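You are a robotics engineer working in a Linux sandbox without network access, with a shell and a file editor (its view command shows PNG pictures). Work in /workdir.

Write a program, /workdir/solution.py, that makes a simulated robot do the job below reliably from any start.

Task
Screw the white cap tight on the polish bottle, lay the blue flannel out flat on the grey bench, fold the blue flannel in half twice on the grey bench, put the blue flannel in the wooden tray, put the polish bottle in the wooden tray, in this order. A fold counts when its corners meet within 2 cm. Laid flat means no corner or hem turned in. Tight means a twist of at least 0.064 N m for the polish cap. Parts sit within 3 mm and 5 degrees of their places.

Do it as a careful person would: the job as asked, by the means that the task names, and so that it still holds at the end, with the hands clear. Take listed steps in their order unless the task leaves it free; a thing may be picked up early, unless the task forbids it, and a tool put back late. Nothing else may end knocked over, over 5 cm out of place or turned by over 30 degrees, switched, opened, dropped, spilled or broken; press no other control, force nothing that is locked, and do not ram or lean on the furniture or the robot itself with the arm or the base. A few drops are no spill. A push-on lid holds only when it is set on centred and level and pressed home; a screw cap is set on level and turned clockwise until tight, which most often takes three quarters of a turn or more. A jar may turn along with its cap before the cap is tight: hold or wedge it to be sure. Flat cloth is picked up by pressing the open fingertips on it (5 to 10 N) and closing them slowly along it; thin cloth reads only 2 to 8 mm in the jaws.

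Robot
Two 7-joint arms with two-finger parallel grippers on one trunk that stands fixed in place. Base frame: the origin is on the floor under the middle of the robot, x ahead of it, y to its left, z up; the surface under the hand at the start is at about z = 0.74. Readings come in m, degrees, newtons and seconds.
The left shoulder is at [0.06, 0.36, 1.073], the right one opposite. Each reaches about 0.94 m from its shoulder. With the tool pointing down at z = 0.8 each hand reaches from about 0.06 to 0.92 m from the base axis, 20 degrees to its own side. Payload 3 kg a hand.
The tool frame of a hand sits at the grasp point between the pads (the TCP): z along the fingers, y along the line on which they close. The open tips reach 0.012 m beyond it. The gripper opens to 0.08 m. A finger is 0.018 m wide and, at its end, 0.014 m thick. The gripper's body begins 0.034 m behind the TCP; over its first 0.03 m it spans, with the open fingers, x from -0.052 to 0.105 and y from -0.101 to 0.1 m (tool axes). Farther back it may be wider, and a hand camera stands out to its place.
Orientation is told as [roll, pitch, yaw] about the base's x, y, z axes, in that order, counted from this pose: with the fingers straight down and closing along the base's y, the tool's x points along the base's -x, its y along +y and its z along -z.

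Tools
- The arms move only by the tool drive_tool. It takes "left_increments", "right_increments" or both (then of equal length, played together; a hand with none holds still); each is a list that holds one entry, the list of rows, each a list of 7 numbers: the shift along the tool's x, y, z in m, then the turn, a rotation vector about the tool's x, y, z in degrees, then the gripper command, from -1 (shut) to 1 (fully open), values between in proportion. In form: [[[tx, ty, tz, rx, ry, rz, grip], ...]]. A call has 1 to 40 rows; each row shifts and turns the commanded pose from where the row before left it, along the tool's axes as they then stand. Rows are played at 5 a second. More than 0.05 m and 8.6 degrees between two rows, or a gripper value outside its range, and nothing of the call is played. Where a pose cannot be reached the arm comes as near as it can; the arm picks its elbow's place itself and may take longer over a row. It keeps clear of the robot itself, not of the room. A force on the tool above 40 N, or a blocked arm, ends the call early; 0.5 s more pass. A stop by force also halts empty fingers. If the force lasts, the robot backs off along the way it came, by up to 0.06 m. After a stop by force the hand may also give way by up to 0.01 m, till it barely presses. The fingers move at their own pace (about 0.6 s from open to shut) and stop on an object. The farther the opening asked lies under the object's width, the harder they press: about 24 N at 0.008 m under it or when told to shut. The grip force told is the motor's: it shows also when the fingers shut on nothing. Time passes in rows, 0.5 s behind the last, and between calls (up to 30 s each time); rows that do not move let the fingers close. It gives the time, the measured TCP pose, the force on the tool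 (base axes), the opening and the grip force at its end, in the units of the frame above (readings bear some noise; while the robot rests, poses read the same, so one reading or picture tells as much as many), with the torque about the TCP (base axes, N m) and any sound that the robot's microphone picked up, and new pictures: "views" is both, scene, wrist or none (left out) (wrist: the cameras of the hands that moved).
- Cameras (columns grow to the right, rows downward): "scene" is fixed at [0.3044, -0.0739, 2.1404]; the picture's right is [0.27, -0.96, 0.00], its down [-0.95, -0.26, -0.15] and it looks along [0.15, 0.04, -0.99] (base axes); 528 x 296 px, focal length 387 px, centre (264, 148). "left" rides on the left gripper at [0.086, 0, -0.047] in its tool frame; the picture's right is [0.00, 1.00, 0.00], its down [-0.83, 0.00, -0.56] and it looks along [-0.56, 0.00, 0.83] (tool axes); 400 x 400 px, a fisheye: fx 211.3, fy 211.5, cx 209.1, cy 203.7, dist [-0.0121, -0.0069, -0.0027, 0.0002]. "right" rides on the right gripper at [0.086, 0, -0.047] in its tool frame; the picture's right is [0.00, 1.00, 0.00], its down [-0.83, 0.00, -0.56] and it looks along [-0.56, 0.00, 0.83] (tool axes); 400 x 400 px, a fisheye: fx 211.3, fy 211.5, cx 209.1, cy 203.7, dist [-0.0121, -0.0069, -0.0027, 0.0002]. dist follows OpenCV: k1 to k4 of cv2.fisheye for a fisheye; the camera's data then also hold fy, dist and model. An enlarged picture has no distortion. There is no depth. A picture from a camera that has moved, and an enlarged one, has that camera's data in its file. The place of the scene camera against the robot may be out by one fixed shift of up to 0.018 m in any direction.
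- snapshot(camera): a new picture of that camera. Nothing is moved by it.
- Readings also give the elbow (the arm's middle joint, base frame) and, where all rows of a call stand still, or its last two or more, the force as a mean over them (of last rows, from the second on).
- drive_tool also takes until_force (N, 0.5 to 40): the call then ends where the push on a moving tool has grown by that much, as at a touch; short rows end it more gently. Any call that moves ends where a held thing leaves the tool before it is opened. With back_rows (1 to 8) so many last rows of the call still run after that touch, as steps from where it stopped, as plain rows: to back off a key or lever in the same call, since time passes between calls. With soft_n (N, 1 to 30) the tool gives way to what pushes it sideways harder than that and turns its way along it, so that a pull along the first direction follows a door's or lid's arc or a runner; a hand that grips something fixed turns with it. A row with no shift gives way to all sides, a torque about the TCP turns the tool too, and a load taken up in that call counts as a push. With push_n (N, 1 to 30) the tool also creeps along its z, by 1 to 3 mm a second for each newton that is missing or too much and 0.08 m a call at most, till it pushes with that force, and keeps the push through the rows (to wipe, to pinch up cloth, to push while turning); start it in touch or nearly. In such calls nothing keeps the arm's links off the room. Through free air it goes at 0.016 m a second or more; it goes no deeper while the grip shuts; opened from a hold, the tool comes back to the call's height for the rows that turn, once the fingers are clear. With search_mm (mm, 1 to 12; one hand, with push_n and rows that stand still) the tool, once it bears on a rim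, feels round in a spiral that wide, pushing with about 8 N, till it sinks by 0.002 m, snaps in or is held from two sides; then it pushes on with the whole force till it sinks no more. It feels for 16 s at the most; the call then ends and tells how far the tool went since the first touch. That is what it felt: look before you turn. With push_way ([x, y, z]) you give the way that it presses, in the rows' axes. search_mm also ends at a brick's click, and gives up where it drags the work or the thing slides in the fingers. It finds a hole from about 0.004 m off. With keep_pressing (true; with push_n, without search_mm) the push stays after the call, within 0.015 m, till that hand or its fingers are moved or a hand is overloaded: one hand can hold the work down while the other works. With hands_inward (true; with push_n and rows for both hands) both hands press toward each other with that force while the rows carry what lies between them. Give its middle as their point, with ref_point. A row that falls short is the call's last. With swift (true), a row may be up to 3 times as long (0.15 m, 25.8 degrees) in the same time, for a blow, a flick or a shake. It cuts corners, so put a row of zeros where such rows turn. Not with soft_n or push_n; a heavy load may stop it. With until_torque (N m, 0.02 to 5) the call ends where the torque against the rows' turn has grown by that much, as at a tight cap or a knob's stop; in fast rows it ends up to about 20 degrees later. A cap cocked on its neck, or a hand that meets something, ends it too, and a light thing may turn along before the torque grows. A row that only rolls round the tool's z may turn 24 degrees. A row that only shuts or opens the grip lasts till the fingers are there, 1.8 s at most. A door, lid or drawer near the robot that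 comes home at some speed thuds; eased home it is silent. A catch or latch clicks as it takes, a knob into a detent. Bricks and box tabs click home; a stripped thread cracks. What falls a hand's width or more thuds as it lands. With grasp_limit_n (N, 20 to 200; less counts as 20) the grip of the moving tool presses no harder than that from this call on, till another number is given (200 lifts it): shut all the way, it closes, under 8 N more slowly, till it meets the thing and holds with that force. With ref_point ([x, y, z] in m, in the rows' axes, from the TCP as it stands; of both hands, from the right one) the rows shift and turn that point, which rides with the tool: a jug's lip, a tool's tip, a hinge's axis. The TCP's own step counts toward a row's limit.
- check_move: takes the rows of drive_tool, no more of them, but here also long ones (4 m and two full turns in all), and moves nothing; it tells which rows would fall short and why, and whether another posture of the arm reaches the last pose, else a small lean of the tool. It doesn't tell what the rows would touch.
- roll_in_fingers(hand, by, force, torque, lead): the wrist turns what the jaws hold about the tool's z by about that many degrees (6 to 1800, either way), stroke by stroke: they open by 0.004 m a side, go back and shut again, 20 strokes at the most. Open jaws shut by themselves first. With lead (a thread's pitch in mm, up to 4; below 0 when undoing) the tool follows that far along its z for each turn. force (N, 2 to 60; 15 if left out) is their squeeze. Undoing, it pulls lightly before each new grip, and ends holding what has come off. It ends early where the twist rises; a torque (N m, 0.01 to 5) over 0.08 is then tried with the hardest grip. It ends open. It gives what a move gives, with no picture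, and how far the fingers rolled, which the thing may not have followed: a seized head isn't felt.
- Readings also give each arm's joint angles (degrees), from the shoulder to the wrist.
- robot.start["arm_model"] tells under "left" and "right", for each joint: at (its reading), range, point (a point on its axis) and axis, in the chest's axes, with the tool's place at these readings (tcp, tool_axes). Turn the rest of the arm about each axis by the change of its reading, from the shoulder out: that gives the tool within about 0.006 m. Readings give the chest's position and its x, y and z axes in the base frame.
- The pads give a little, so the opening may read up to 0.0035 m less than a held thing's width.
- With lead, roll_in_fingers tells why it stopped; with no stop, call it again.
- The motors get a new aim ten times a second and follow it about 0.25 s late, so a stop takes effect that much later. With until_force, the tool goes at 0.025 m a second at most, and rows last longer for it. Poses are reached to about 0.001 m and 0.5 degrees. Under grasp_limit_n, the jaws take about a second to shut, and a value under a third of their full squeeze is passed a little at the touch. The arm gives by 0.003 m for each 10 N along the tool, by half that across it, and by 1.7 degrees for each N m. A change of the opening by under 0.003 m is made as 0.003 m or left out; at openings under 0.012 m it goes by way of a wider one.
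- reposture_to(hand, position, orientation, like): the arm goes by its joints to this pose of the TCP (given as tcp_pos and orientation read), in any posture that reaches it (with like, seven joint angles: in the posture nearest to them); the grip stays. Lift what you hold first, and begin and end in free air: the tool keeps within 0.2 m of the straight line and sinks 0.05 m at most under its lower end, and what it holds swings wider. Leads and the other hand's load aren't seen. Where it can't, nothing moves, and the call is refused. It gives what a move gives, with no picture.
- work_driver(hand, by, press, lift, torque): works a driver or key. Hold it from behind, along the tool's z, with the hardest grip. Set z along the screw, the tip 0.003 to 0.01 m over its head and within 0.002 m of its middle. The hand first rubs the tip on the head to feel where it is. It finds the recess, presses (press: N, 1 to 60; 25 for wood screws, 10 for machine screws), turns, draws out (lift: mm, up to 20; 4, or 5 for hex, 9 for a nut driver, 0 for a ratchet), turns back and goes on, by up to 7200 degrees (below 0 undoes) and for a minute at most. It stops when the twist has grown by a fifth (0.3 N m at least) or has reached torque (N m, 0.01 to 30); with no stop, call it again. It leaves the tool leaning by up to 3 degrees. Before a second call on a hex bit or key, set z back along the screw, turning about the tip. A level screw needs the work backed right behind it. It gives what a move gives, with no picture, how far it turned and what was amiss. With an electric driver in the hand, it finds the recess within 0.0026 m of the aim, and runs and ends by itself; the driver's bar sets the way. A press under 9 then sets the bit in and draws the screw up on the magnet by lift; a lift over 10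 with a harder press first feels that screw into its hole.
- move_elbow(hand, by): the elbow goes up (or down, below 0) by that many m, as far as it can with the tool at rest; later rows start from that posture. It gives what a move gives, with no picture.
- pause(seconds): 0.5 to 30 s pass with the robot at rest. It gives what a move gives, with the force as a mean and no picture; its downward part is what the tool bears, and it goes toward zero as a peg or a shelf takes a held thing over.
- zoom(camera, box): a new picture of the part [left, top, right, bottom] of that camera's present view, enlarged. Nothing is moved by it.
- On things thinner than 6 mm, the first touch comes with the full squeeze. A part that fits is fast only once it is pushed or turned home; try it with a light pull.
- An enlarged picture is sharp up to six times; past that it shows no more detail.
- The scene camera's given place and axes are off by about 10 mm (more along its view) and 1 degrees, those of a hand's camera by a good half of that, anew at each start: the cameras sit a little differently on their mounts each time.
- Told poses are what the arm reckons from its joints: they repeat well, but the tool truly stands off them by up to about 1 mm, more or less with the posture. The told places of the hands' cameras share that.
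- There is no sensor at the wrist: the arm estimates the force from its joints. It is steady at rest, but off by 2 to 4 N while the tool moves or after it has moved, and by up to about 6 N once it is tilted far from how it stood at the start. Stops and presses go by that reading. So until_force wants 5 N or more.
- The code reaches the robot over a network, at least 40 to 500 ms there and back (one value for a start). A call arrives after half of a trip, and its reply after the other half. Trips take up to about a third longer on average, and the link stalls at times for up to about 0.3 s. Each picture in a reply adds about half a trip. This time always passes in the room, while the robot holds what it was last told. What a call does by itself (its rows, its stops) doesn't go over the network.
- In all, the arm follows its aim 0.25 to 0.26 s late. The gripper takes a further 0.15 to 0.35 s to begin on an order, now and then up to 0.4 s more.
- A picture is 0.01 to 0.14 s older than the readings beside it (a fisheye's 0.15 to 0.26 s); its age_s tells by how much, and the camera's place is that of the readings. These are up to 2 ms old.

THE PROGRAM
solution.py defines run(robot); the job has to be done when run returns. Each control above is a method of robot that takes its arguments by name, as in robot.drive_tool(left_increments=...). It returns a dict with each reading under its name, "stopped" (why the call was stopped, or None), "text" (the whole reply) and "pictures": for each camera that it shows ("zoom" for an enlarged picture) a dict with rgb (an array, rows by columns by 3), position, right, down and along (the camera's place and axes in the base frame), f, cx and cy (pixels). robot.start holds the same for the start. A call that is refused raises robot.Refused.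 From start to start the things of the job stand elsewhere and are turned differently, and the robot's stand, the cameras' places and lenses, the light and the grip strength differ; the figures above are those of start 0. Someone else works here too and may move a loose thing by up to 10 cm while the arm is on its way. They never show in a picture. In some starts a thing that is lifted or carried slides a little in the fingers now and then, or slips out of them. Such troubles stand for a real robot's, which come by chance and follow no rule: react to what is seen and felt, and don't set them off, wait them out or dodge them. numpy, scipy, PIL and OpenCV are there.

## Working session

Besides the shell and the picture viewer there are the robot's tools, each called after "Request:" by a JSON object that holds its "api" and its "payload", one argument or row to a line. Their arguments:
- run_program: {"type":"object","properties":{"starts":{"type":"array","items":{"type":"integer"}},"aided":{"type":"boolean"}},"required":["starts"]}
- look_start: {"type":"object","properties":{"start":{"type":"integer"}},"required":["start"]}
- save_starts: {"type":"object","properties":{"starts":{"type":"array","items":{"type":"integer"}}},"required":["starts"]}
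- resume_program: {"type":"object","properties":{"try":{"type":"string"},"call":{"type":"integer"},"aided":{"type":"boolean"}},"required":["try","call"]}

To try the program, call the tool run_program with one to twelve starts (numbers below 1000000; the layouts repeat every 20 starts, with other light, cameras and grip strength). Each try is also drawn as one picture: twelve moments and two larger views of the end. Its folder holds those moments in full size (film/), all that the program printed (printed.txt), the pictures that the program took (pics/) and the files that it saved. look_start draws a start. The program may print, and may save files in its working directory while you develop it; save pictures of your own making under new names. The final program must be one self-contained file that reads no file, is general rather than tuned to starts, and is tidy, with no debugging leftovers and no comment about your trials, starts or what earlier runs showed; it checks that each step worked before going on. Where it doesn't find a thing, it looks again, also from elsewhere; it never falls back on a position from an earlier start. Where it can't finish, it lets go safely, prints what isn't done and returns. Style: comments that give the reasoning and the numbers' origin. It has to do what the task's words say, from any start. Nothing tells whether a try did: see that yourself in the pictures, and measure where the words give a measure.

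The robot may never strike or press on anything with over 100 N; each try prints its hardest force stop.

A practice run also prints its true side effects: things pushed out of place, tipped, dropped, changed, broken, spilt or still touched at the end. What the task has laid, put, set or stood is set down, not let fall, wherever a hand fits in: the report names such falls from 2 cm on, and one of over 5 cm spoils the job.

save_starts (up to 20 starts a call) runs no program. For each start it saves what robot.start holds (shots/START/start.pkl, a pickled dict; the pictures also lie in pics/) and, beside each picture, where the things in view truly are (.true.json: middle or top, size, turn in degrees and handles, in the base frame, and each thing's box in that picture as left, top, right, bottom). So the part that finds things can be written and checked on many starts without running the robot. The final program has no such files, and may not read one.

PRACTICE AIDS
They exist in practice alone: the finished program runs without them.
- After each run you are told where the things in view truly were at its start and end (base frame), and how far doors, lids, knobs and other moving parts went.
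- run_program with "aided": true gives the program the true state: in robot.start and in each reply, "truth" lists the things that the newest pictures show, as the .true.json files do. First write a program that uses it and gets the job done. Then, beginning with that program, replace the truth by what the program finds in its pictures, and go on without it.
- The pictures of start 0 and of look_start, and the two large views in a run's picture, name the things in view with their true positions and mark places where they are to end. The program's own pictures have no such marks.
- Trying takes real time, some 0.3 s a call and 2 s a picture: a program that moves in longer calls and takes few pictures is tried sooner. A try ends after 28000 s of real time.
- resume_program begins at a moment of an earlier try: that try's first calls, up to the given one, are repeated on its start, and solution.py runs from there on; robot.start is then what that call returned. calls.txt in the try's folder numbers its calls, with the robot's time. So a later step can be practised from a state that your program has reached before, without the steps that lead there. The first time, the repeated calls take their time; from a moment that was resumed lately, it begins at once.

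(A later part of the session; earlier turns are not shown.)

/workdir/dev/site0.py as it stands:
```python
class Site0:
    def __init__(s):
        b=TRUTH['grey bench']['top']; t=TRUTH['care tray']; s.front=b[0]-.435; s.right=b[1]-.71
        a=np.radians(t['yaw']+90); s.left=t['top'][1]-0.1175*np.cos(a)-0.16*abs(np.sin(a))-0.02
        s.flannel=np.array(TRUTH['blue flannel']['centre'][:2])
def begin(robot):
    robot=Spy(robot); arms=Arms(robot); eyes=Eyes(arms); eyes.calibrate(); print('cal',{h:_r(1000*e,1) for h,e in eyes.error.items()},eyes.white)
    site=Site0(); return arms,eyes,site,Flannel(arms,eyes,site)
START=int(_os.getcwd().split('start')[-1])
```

Request:
{"api": "run_program", "payload": {
  "starts": [5,34,48,75,85,114],
  "aided": true
}}

```text
start 5: the program ran to its end; ended at 9 s after 6 calls; force stops 0; side effects: none; picture: runs/020_start5/film.png
truly, at the start (base frame, m): polish bottle middle [0.4, 0.237, 0.792], turned 36.0 degrees; polish cap middle [0.41, 0.013, 0.748], turned 6.0 degrees; blue flannel middle [0.506, -0.22, 0.761], its own corners [[0.414, -0.228, 0.741], [0.495, -0.26, 0.741], [0.653, -0.213, 0.742], [0.443, -0.087, 0.741]], 26% lying open; grey bench top [0.695, 0.268, 0.74], turned -90.0 degrees; care tray top [0.633, 0.154, 0.745], turned -90.0 degrees; black power plug middle [0.463, 0.338, 0.745], turned -170.0 degrees; white power plug middle [0.413, 0.331, 0.745], turned -168.0 degrees; orange patch plug middle [0.363, 0.372, 0.746], turned -160.0 degrees; wooden tray middle [0.633, 0.154, 0.752], turned -90.0 degrees; white power lead middle [0.413, 0.44, 0.742]; black power lead middle [0.463, 0.49, 0.742]; orange patch lead middle [0.363, 0.475, 0.743]; string stock case middle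 [1.025, -0.225, 0.8], turned -96.0 degrees; blue patch plug middle [0.313, 0.455, 0.746], turned -162.0 degrees
truly, at the end (base frame, m): polish bottle middle [0.4, 0.237, 0.792], turned 36.0 degrees; polish cap middle [0.41, 0.013, 0.748], turned 6.0 degrees; blue flannel middle [0.506, -0.22, 0.761], its own corners [[0.414, -0.228, 0.741], [0.495, -0.26, 0.741], [0.653, -0.213, 0.742], [0.443, -0.087, 0.741]], 26% lying open; grey bench top [0.695, 0.268, 0.74], turned -90.0 degrees; care tray top [0.633, 0.154, 0.745], turned -90.0 degrees; white power plug middle [0.413, 0.331, 0.745], turned -168.0 degrees; orange patch plug middle [0.363, 0.372, 0.746], turned -160.0 degrees; black power plug middle [0.463, 0.338, 0.745], turned -170.0 degrees; white power lead middle [0.413, 0.44, 0.742]; blue patch plug middle [0.313, 0.455, 0.746], turned -162.0 degrees; orange patch lead middle [0.363, 0.475, 0.743]; black power lead middle [0.463, 0.49, 0.742]; white power plug middle [0.413, 0.549, 0.745], turned -167.0 degrees; orange patch plug middle [0.363, 0.578, 0.746], turned -160.0 degrees; black power plug middle [0.413, 0.628, 0.745], turned -170.0 degrees; wooden tray middle [0.633, 0.154, 0.752], turned -90.0 degrees

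start 34: the program ran to its end; ended at 53 s after 21 calls; force stops 0; side effects: care flannel is still touched; picture: runs/020_start34/film.png
truly, at the start (base frame, m): polish bottle middle [0.339, -0.012, 0.792], turned -171.0 degrees; polish cap middle [0.35, 0.171, 0.748], turned 135.0 degrees; blue flannel middle [0.538, -0.293, 0.763], its own corners [[0.432, -0.298, 0.742], [0.521, -0.297, 0.741], [0.703, -0.276, 0.741], [0.468, -0.177, 0.741]], 30% lying open; grey bench top [0.695, 0.168, 0.74], turned -90.0 degrees; care tray top [0.559, 0.051, 0.745], turned -82.0 degrees; wooden tray middle [0.559, 0.051, 0.752], turned -82.0 degrees; black power plug middle [0.463, 0.238, 0.745], turned -170.0 degrees; white power plug middle [0.413, 0.231, 0.745], turned -168.0 degrees; black power lead middle [0.463, 0.39, 0.742]; white power lead middle [0.413, 0.34, 0.742]; wiring chart middle [0.834, 0.535, 0.948], turned -90.0 degrees; orange patch plug middle [0.363, 0.272, 0.746], turned -160.0 degrees; pedalboard middle [0.606, 0.535, 0.78], turned -90.0 degrees; orange patch lead middle [0.363, 0.375, 0.743]; white power plug middle [0.413, 0.449, 0.745], turned -167.0 degrees
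truly, at the end (base frame, m): polish bottle middle [0.339, -0.012, 0.792], turned -171.0 degrees; polish cap middle [0.35, 0.171, 0.748], turned 135.0 degrees; blue flannel middle [0.252, -0.263, 0.817], its own corners [[0.265, -0.102, 0.626], [0.244, -0.407, 0.622], [0.288, -0.428, 0.989], [0.278, -0.136, 0.955]], 13% lying open; grey bench top [0.695, 0.168, 0.74], turned -90.0 degrees; care tray top [0.559, 0.051, 0.745], turned -82.0 degrees; wooden tray middle [0.559, 0.051, 0.752], turned -82.0 degrees

start 48: the program ran to its end; ended at 27 s after 14 calls; force stops 0; side effects: care flannel is still touched; picture: runs/020_start48/film.png
truly, at the start (base frame, m): polish bottle middle [0.403, 0.234, 0.792], turned 45.0 degrees; polish cap middle [0.438, 0.05, 0.748], turned -119.0 degrees; blue flannel middle [0.472, -0.076, 0.764], its own corners [[0.365, -0.058, 0.741], [0.463, -0.117, 0.745], [0.582, -0.109, 0.741], [0.419, 0.05, 0.759]], 26% lying open; grey bench top [0.695, 0.368, 0.74], turned -90.0 degrees; care tray top [0.619, 0.265, 0.745], turned -88.0 degrees; black power plug middle [0.463, 0.438, 0.745], turned -170.0 degrees; white power plug middle [0.413, 0.431, 0.745], turned -168.0 degrees; white power lead middle [0.413, 0.54, 0.742]; orange patch plug middle [0.363, 0.472, 0.746], turned -160.0 degrees; black power lead middle [0.463, 0.59, 0.742]; orange patch lead middle [0.363, 0.575, 0.743]; wooden tray middle [0.619, 0.265, 0.752], turned -88.0 degrees; blue patch plug middle [0.313, 0.555, 0.746], turned -162.0 degrees; white power plug middle [0.413, 0.649, 0.745], turned -167.0 degrees
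truly, at the end (base frame, m): polish bottle middle [0.403, 0.234, 0.792], turned 45.0 degrees; polish cap middle [0.438, 0.05, 0.748], turned -119.0 degrees; blue flannel middle [0.475, -0.069, 0.759], its own corners [[0.378, -0.046, 0.742], [0.455, -0.115, 0.749], [0.583, -0.109, 0.741], [0.418, 0.053, 0.758]], 25% lying open; grey bench top [0.695, 0.368, 0.74], turned -90.0 degrees; care tray top [0.619, 0.265, 0.745], turned -88.0 degrees; wooden tray middle [0.619, 0.265, 0.752], turned -88.0 degrees; tailpiece middle [0.625, -0.515, 0.747], turned -94.0 degrees

start 75: the program ran to its end; ended at 94 s after 40 calls; force stops 0; side effects: care flannel is still touched; picture: runs/020_start75/film.png
truly, at the start (base frame, m): polish bottle middle [0.301, -0.013, 0.792], turned 111.0 degrees; polish cap middle [0.374, 0.247, 0.748], turned 87.0 degrees; blue flannel middle [0.481, -0.213, 0.761], its own corners [[0.385, -0.225, 0.741], [0.477, -0.272, 0.741], [0.612, -0.255, 0.744], [0.468, -0.115, 0.741]], 29% lying open; grey bench top [0.695, 0.268, 0.74], turned -90.0 degrees; care tray top [0.609, 0.136, 0.745], turned -97.0 degrees; black power plug middle [0.463, 0.338, 0.745], turned -170.0 degrees; white power plug middle [0.413, 0.331, 0.745], turned -168.0 degrees; wooden tray middle [0.609, 0.136, 0.752], turned -97.0 degrees; orange patch plug middle [0.363, 0.372, 0.746], turned -160.0 degrees; white power lead middle [0.413, 0.44, 0.742]; black power lead middle [0.463, 0.49, 0.742]
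truly, at the end (base frame, m): polish bottle middle [0.301, -0.013, 0.792], turned 111.0 degrees; polish cap middle [0.374, 0.247, 0.748], turned 87.0 degrees; blue flannel middle [0.482, -0.203, 0.758], its own corners [[0.4, -0.211, 0.741], [0.482, -0.276, 0.741], [0.613, -0.199, 0.789], [0.468, -0.114, 0.741]], 29% lying open; grey bench top [0.695, 0.268, 0.74], turned -90.0 degrees; care tray top [0.609, 0.136, 0.745], turned -97.0 degrees; wooden tray middle [0.609, 0.136, 0.752], turned -97.0 degrees; tailpiece middle [0.625, -0.615, 0.747], turned -94.0 degrees; string stock case middle [1.025, -0.225, 0.8], turned -96.0 degrees; pickup ring middle [0.745, -0.598, 0.744], turned -87.0 degrees

start 85: the program ran to its end; ended at 8 s after 5 calls; force stops 0; side effects: none; picture: runs/020_start85/film.png
truly, at the start (base frame, m): polish bottle middle [0.4, 0.237, 0.792], turned 36.0 degrees; polish cap middle [0.41, 0.013, 0.748], turned 6.0 degrees; blue flannel middle [0.506, -0.22, 0.761], its own corners [[0.414, -0.228, 0.741], [0.495, -0.26, 0.741], [0.653, -0.213, 0.742], [0.443, -0.087, 0.741]], 26% lying open; grey bench top [0.695, 0.268, 0.74], turned -90.0 degrees; care tray top [0.633, 0.154, 0.745], turned -90.0 degrees; black power plug middle [0.463, 0.338, 0.745], turned -170.0 degrees; white power plug middle [0.413, 0.331, 0.745], turned -168.0 degrees; orange patch plug middle [0.363, 0.372, 0.746], turned -160.0 degrees; wooden tray middle [0.633, 0.154, 0.752], turned -90.0 degrees; white power lead middle [0.413, 0.44, 0.742]; black power lead middle [0.463, 0.49, 0.742]; orange patch lead middle [0.363, 0.475, 0.743]; blue patch plug middle [0.313, 0.455, 0.746], turned -162.0 degrees; white power plug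 middle [0.413, 0.549, 0.745], turned -167.0 degrees; orange patch plug middle [0.363, 0.578, 0.746], turned -160.0 degrees; pedalboard middle [0.606, 0.635, 0.78], turned -90.0 degrees
truly, at the end (base frame, m): polish bottle middle [0.4, 0.237, 0.792], turned 36.0 degrees; polish cap middle [0.41, 0.013, 0.748], turned 6.0 degrees; blue flannel middle [0.506, -0.22, 0.761], its own corners [[0.414, -0.228, 0.741], [0.495, -0.26, 0.741], [0.653, -0.213, 0.742], [0.443, -0.087, 0.741]], 26% lying open; grey bench top [0.695, 0.268, 0.74], turned -90.0 degrees; care tray top [0.633, 0.154, 0.745], turned -90.0 degrees; white power plug middle [0.413, 0.331, 0.745], turned -168.0 degrees; orange patch plug middle [0.363, 0.372, 0.746], turned -160.0 degrees; black power plug middle [0.463, 0.338, 0.745], turned -170.0 degrees; white power lead middle [0.413, 0.44, 0.742]; blue patch plug middle [0.313, 0.455, 0.746], turned -162.0 degrees; orange patch lead middle [0.363, 0.475, 0.743]; black power lead middle [0.463, 0.49, 0.742]; white power plug middle [0.413, 0.549, 0.745], turned -167.0 degrees; orange patch plug middle [0.363, 0.578, 0.746], turned -160.0 degrees; black power plug middle [0.413, 0.628, 0.745], turned -170.0 degrees; wooden tray middle [0.633, 0.154, 0.752], turned -90.0 degrees

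start 114: the program ran to its end; ended at 49 s after 21 calls; force stops 0; side effects: care flannel is still touched; picture: runs/020_start114/film.png
truly, at the start (base frame, m): polish bottle middle [0.339, -0.012, 0.792], turned -171.0 degrees; polish cap middle [0.35, 0.172, 0.748], turned 135.0 degrees; blue flannel middle [0.538, -0.293, 0.763], its own corners [[0.432, -0.298, 0.742], [0.521, -0.297, 0.741], [0.703, -0.276, 0.741], [0.468, -0.177, 0.741]], 30% lying open; grey bench top [0.695, 0.168, 0.74], turned -90.0 degrees; care tray top [0.559, 0.051, 0.745], turned -82.0 degrees; wooden tray middle [0.559, 0.051, 0.752], turned -82.0 degrees; black power plug middle [0.463, 0.238, 0.745], turned -170.0 degrees; white power plug middle [0.413, 0.231, 0.745], turned -168.0 degrees; white power lead middle [0.413, 0.34, 0.742]; orange patch plug middle [0.363, 0.272, 0.746], turned -160.0 degrees; black power lead middle [0.463, 0.39, 0.742]; orange patch lead middle [0.363, 0.375, 0.743]
truly, at the end (base frame, m): polish bottle middle [0.339, -0.012, 0.792], turned -171.0 degrees; blue flannel middle [0.247, -0.271, 0.824], its own corners [[0.265, -0.124, 0.626], [0.248, -0.421, 0.639], [0.293, -0.425, 0.99], [0.28, -0.137, 0.957]], 14% lying open; grey bench top [0.695, 0.168, 0.74], turned -90.0 degrees; care tray top [0.559, 0.051, 0.745], turned -82.0 degrees; wooden tray middle [0.559, 0.051, 0.752], turned -82.0 degrees
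```

```bash
cd /workdir && ls && ls src dev && wc -l src/* dev/*.py && cat dev/mk.sh
```

```text
dev
pics
runs
shots
solution.py
src
start0
dev:
cal.py
cor.py
exp.py
flat9.py
hook.py
keeps.py
lib0.py
lib1.py
lib2.py
looks.py
m.png
mk.sh
mont.py
ov.py
ov0.png
ov1.png
site0.py
t1.py
t2.py
var.py
vis.py

src:
a_motion.py
b_vision.py
c_cloth.py
  164 src/a_motion.py
  162 src/b_vision.py
  274 src/c_cloth.py
   38 dev/cal.py
   58 dev/cor.py
   29 dev/exp.py
   24 dev/flat9.py
   30 dev/hook.py
   17 dev/keeps.py
   59 dev/lib0.py
   62 dev/lib1.py
   94 dev/lib2.py
   11 dev/looks.py
   14 dev/mont.py
   16 dev/ov.py
    9 dev/site0.py
    9 dev/t1.py
   11 dev/t2.py
    2 dev/var.py
   19 dev/vis.py
 1102 total
cd /workdir; cat src/a_motion.py src/b_vision.py src/c_cloth.py dev/hook.py dev/site0.py dev/exp.py > solution.py; python3 -c "import ast;ast.parse(open('solution.py').read())"
```

```bash
cd /workdir && cat src/a_motion.py src/b_vision.py
```

```text
import cv2
import numpy as np
from scipy.ndimage import gaussian_filter1d
from scipy.optimize import least_squares
from scipy.spatial.transform import Rotation

LEFT, RIGHT = HANDS = ("left", "right")
SIDE = {LEFT: 1, RIGHT: -1}
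SHOULDER = {h: np.array([0.06, 0.36 * SIDE[h], 1.073]) for h in HANDS}
BENCH = 0.74            # height of the bench top
TIPS = 0.012            # the fingertips reach this far beyond the TCP
CLEAR = 0.88            # TCP height at which the tips pass over all loose things


class Failed(Exception):
    """A step could not be done; the text says which."""


# ---------------------------------------------------------------- geometry

def unit(v):
    return np.asarray(v, float) / np.linalg.norm(v)


def bearing(v):
    return float(np.degrees(np.arctan2(v[1], v[0])))


def heading(angle):
    return np.array([np.cos(np.radians(angle)), np.sin(np.radians(angle))])


def wrap(angle):
    return (angle + 180) % 360 - 180


def pose(xy, z, yaw, lean=(0, 0)):
    """A hand's pose: TCP, yaw (not wrapped, so it tells the way the wrist is wound) and
    lean (level direction in which the fingers point, times their angle from straight down)."""
    return np.array([xy[0], xy[1], z, yaw, lean[0], lean[1]], float)


def moved(q, by=(0, 0), up=0.0, z=None, yaw=None, lean=None):
    return pose(q[:2] + by, q[2] + up if z is None else z,
                q[3] if yaw is None else yaw, q[4:] if lean is None else lean)


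def tool_axes(q):
    turn = (Rotation.from_rotvec([q[5], -q[4], 0], degrees=True)
            * Rotation.from_euler("z", q[3], degrees=True))
    return turn.as_matrix() @ np.diag([-1.0, 1.0, -1.0])


def outward(hand, xy):
    return unit(np.asarray(xy)[:2] - SHOULDER[hand][:2])


def yaw_fits(hand, xy, yaw, margin=12):
    """The last joint turns from -209 to 119 degrees, counted from the arm's direction."""
    return -209 + margin <= SIDE[hand] * (yaw - bearing(outward(hand, xy))) <= 119 - margin


def in_reach(hand, q, spare=0.008):
    """From the arm model: the wrist's middle lies 0.21 m behind the TCP and 0.088 m
    beside the tool's axis, and gets 0.719 m from the shoulder at the most."""
    axis = tool_axes(q)[:, 2]
    arm = q[:3] - 0.21 * axis - SHOULDER[hand]
    along = arm @ axis
    return np.hypot(along, np.linalg.norm(arm - along * axis) - 0.088) <= 0.719 - spare


def reaching(hand, q, most=45, way=None):
    """The pose, leaned just so far that the arm reaches it; None if `most` degrees won't do."""
    way = outward(hand, q) if way is None else way
    for angle in range(most + 1):
        leaned = moved(q, lean=q[4:] + angle * way)
        if in_reach(hand, leaned):
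            return leaned
    return None


# ---------------------------------------------------------------- motion

class Arms:
    """Drives the hands through way points: a pose, (pose, opening) or (None, opening)."""

    def __init__(self, robot):
        self.robot = robot
        self.pose, self.width = {}, {}
        self.note(robot.start)
        self.opening = {h: 0.0 if robot.start[h + "_grasp_force"] > 3 else min(0.08, self.width[h])
                        for h in HANDS}

    def note(self, reply):
        self.reply = reply
        for hand in HANDS:
            if hand + "_tcp_pos" not in reply:
                continue
            tcp = np.array(reply[hand + "_tcp_pos"])
            turn = Rotation.from_euler("xyz", reply[hand + "_orientation"], degrees=True)
            fingers = turn.apply([0, 0, -1.0])
            level = max(np.hypot(*fingers[:2]), 1e-9)
            lean = fingers[:2] / level * np.degrees(np.arctan2(level, -fingers[2]))
            upright = Rotation.from_rotvec([lean[1], -lean[0], 0], degrees=True).inv() * turn
            wound = bearing(outward(hand, tcp)) + SIDE[hand] * reply[hand + "_joint angles"][6]
            yaw = wound + wrap(upright.as_rotvec(degrees=True)[2] - wound)
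            self.pose[hand] = pose(tcp, tcp[2], yaw, lean)
            self.width[hand] = reply[hand + "_width"]
        return reply

    def rows(self, paths, step, turn):
        here = {h: self.pose[h] for h in paths}
        opening = dict(self.opening)
        rows = {h: [] for h in paths}
        for k in range(max(map(len, paths.values()))):
            way = {}
            for hand, path in paths.items():
                point = path[min(k, len(path) - 1)]
                goal, width = point if isinstance(point, tuple) else (point, None)
                way[hand] = np.zeros(6) if goal is None else goal - here[hand]
                opening[hand] = opening[hand] if width is None else width
            count = int(np.ceil(max(1, *(max(np.linalg.norm(w[:3]) / step, np.linalg.norm(w[3:]) / turn)
                                         for w in way.values()))))
            for hand in paths:
                for _ in range(count):
                    axes = tool_axes(here[hand])
                    here[hand] = here[hand] + way[hand] / count
                    spin = Rotation.from_matrix(axes.T @ tool_axes(here[hand])).as_rotvec(degrees=True)
                    shift = axes.T @ way[hand][:3] / count
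                    rows[hand].append([float(v) for v in (*shift, *spin, opening[hand] / 0.04 - 1)])
        return rows

    def can(self, paths):
        """Whether the arms reach the whole way without meeting each other or the trunk."""
        rows = self.rows(paths, 0.1, 20)
        reply = self.robot.check_move(**{h + "_increments": [r[:40]] for h, r in rows.items()})
        return "short" not in reply["text"]

    def go(self, paths, step=0.045, turn=7.5, look=False, **options):
        """True if the way was gone to its end."""
        rows = self.rows(paths, step, turn)
        if look:
            # a still row lets the arm settle, as the picture is older than the readings
            rows = {h: r + [[0.0] * 6 + r[-1][6:]] for h, r in rows.items()}
        count = len(next(iter(rows.values())))
        for first in range(0, count, 40):
            part = {h + "_increments": [r[first:first + 40]] for h, r in rows.items()}
            if look and first + 40 >= count:
                part["views"] = "wrist"
            reply = self.note(self.robot.drive_tool(**part, **options))
            for hand in paths:
                self.opening[hand] = (rows[hand][first:first + 40][-1][6] + 1) * 0.04
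            if reply["stopped"] or "out of reach" in reply["text"]:
                return False
        return True

    def must(self, paths, **options):
        if not self.go(paths, **options):
            raise Blocked(self.reply["stopped"] or "a pose was out of reach")


class Blocked(Failed):
    """A move ended early."""


# ---------------------------------------------------------------- cameras

def project(picture, points):
    ray = np.asarray(points, float) - picture["position"]
    x, y, z = ray @ picture["right"], ray @ picture["down"], ray @ picture["along"]
    if picture.get("model") == "fisheye":
        radius = np.hypot(x, y) + 1e-12
        angle = np.arctan2(radius, z)
        scale = angle * np.polyval([*picture["dist"][::-1], 1], angle ** 2) / radius
    else:
        scale = 1 / np.maximum(z, 1e-6)
    return np.stack([picture["cx"] + picture["f"] * x * scale,
                     picture["cy"] + picture.get("fy", picture["f"]) * y * scale], -1)


def remounted(picture, axes, error):
    """The picture with its camera shifted (in tool axes) and rolled by the mount's error."""
    roll = Rotation.from_rotvec(picture["along"] * error[3]).as_matrix()
    return dict(picture, position=picture["position"] + axes @ error[:3],
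                right=roll @ picture["right"], down=roll @ picture["down"])


def mount_error(pictures, q):
    """Where a hand's camera truly sits, from the open pads in pictures taken at different places.

    The pads are the only thing that is dark in all of them. The point used is where a pad's
    end meets its innermost bulge; (0.0065, +-0.0368, 0.011) is that point in the tool frame."""
    axes = tool_axes(q)
    marks = q[:3] + np.array([[0.0065, -0.0368, 0.011], [0.0065, 0.0368, 0.011]]) @ axes.T
    grey = np.max([p["rgb"].mean(2) / np.median(p["rgb"][100:300, 100:300]) for p in pictures], 0)
    grey = cv2.GaussianBlur(grey, (0, 0), 0.7)
    seen = []
    for side in (-1, 1):
        corner = project(pictures[-1], q[:3] + axes @ [0, side * 0.043, 0.003]).astype(int) - 45
        patch = cv2.resize(grey[corner[1]:corner[1] + 90, corner[0]:corner[0] + 90], None,
                           fx=4, fy=4, interpolation=cv2.INTER_CUBIC)
        dark = patch < 0.45 * np.percentile(patch, 4) + 0.55 * np.median(patch)
        dark = cv2.morphologyEx(dark.astype("u1"), cv2.MORPH_OPEN, disc(25))
        _, labels, stats, middles = cv2.connectedComponentsWithStats(dark)
        weight = stats[1:, cv2.CC_STAT_AREA] / (1 + ((middles[1:] - 180) ** 2).sum(1) / 100 ** 2)
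        if len(weight) == 0:
            return None
        rows, columns = np.nonzero(labels == 1 + np.argmax(weight))
        if not 8000 < len(rows) < 30000:        # a pad covers about 28 x 42 px, here 4 times enlarged
            return None
        end = np.percentile(rows, 2)
        bulge = np.percentile(columns[rows < end + 104], 50 - 48 * side)
        seen.append(corner + (np.array([bulge, end]) + 0.5) / 4 - 0.5)

    def misfit(error):
        off = project(remounted(pictures[-1], axes, error), marks) - seen
        return np.append(off.ravel(), 60 * error[3])

    error = least_squares(misfit, np.zeros(4), x_scale=0.01).x
    return error if np.linalg.norm(error[:3]) < 0.025 else None


def disc(size):
    return cv2.getStructuringElement(cv2.MORPH_ELLIPSE, (size, size))


class Plan:
    """A picture redrawn as seen from straight above, true to scale at one height."""

    def __init__(self, pictures, middle, half, z=BENCH + 0.002, grain=0.001):
        self.grain, self.z = grain, z
        self.origin = np.asarray(middle, float)[:2] - half
        size = np.round(2 * np.broadcast_to(half, 2) / grain).astype(int)
        self.xy = self.place(np.stack(np.meshgrid(np.arange(size[0]), np.arange(size[1])), -1))
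        points = np.dstack([self.xy, np.full(self.xy.shape[:2], z)])
        self.rgb = np.zeros((size[1], size[0], 3), "f4")
        self.seen = np.zeros((size[1], size[0]), bool)
        for picture in pictures:
            pixel = project(picture, points).astype("f4")
            height, width = picture["rgb"].shape[:2]
            inside = (pixel > 1).all(-1) & (pixel < [width - 2, height - 2]).all(-1)
            inside &= open_view(picture, points)
            rgb = cv2.remap(picture["rgb"], pixel[..., 0], pixel[..., 1], cv2.INTER_CUBIC)
            self.rgb[inside] = rgb[inside]
            self.seen |= inside

    def place(self, pixel):
        return self.origin + (np.asarray(pixel) + 0.5) * self.grain

    def tint(self, white):
        """Logarithms of red and of blue over green, less those of the grey bench."""
        return tints(cv2.GaussianBlur(self.rgb, (0, 0), 0.8)) - white

    def outlines(self, mask):
        """The outlines of a mask's blobs in the base frame, the largest first."""
        found = cv2.findContours(mask.astype("u1"), cv2.RETR_EXTERNAL, cv2.CHAIN_APPROX_NONE)[0]
        return [self.place(c[:, 0]) for c in sorted(found, key=cv2.contourArea, reverse=True)]


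def open_view(picture, points):
    """Which points lie within the lens's circle and short of the fingers, 14 degrees below its axis."""
    ray = points - picture["position"]
    along = ray @ picture["along"]
    return (along > 0.59 * np.linalg.norm(ray, axis=-1)) & (ray @ picture["down"] < 0.25 * along)


def tints(rgb):
    level = np.log(np.asarray(rgb, "f4") + 8)
    return level[..., [0, 2]] - level[..., [1]]


def area(outline):
    return cv2.contourArea(np.asarray(outline, "f4"))


# ---------------------------------------------------------------- the flannel in pictures

def blue_mask(plan, white):
    """The flannel is 0.8 bluer than red and 0.35 bluer than green; the limits lie half way."""
    tint = plan.tint(white)
    blue = plan.seen & (tint[..., 1] - tint[..., 0] > 0.38) & (tint[..., 1] > 0.1)
    return cv2.morphologyEx(blue.astype("u1"), cv2.MORPH_CLOSE, disc(3))


def flannel_outline(plan, white):
    """The outline of the largest blue patch, a point each millimetre, counter-clockwise."""
    found = plan.outlines(blue_mask(plan, white))
    if not found or area(found[0]) < 0.02 ** 2:
        return None
    line = gaussian_filter1d(found[0], 1.0, axis=0, mode="wrap")
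    if cv2.contourArea(line.astype("f4"), True) < 0:
        line = line[::-1]
    line = np.vstack([line, line[:1]])
    length = np.append(0, np.cumsum(np.linalg.norm(np.diff(line, axis=0), axis=1)))
    steps = np.arange(0, length[-1], 0.001)
    return np.stack([np.interp(steps, length, line[:, k]) for k in (0, 1)], 1)


class Corner:
    """A corner of an outline: tip, way (unit bisector, inward), angle, index on the outline,
    and flaw: about 1 or less for a cut corner lying flat, more for the rounded bend of a fold."""

    def __init__(self, outline, index):
        hems, bend = [], 0
        for side in (-1, 1):
            hem = outline[(index + side * np.arange(4, 25)) % len(outline)]
            middle = hem.mean(0)
            along, across = np.linalg.svd(hem - middle)[2]
            hems.append((middle, along * np.sign(along @ (middle - outline[index]))))
            bend = max(bend, np.abs((hem - middle) @ across).max())
        (a, along_a), (b, along_b) = hems
        self.tip = a + along_a * np.linalg.lstsq(np.c_[along_a, -along_b], b - a, rcond=None)[0][0]
        self.way = unit(along_a + along_b)
        self.angle = np.degrees(np.arccos(np.clip(along_a @ along_b, -1, 1)))
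        self.index = index
        blunt = np.linalg.norm(outline - self.tip, axis=1).min()
        self.flaw = abs(self.angle - 90) / 25 + bend / 0.001 + max(0, blunt - 0.002) / 0.002


def corners_of(outline):
    back, ahead = np.roll(outline, 12, 0) - outline, np.roll(outline, -12, 0) - outline
    cross = ahead[:, 0] * back[:, 1] - ahead[:, 1] * back[:, 0]
    angle = np.degrees(np.arctan2(cross, (back * ahead).sum(1))) % 360
    sharpest = np.min([np.roll(angle, k) for k in range(-10, 11)], 0)
    return [Corner(outline, i) for i in np.nonzero((angle < 135) & (angle == sharpest))[0]]
```

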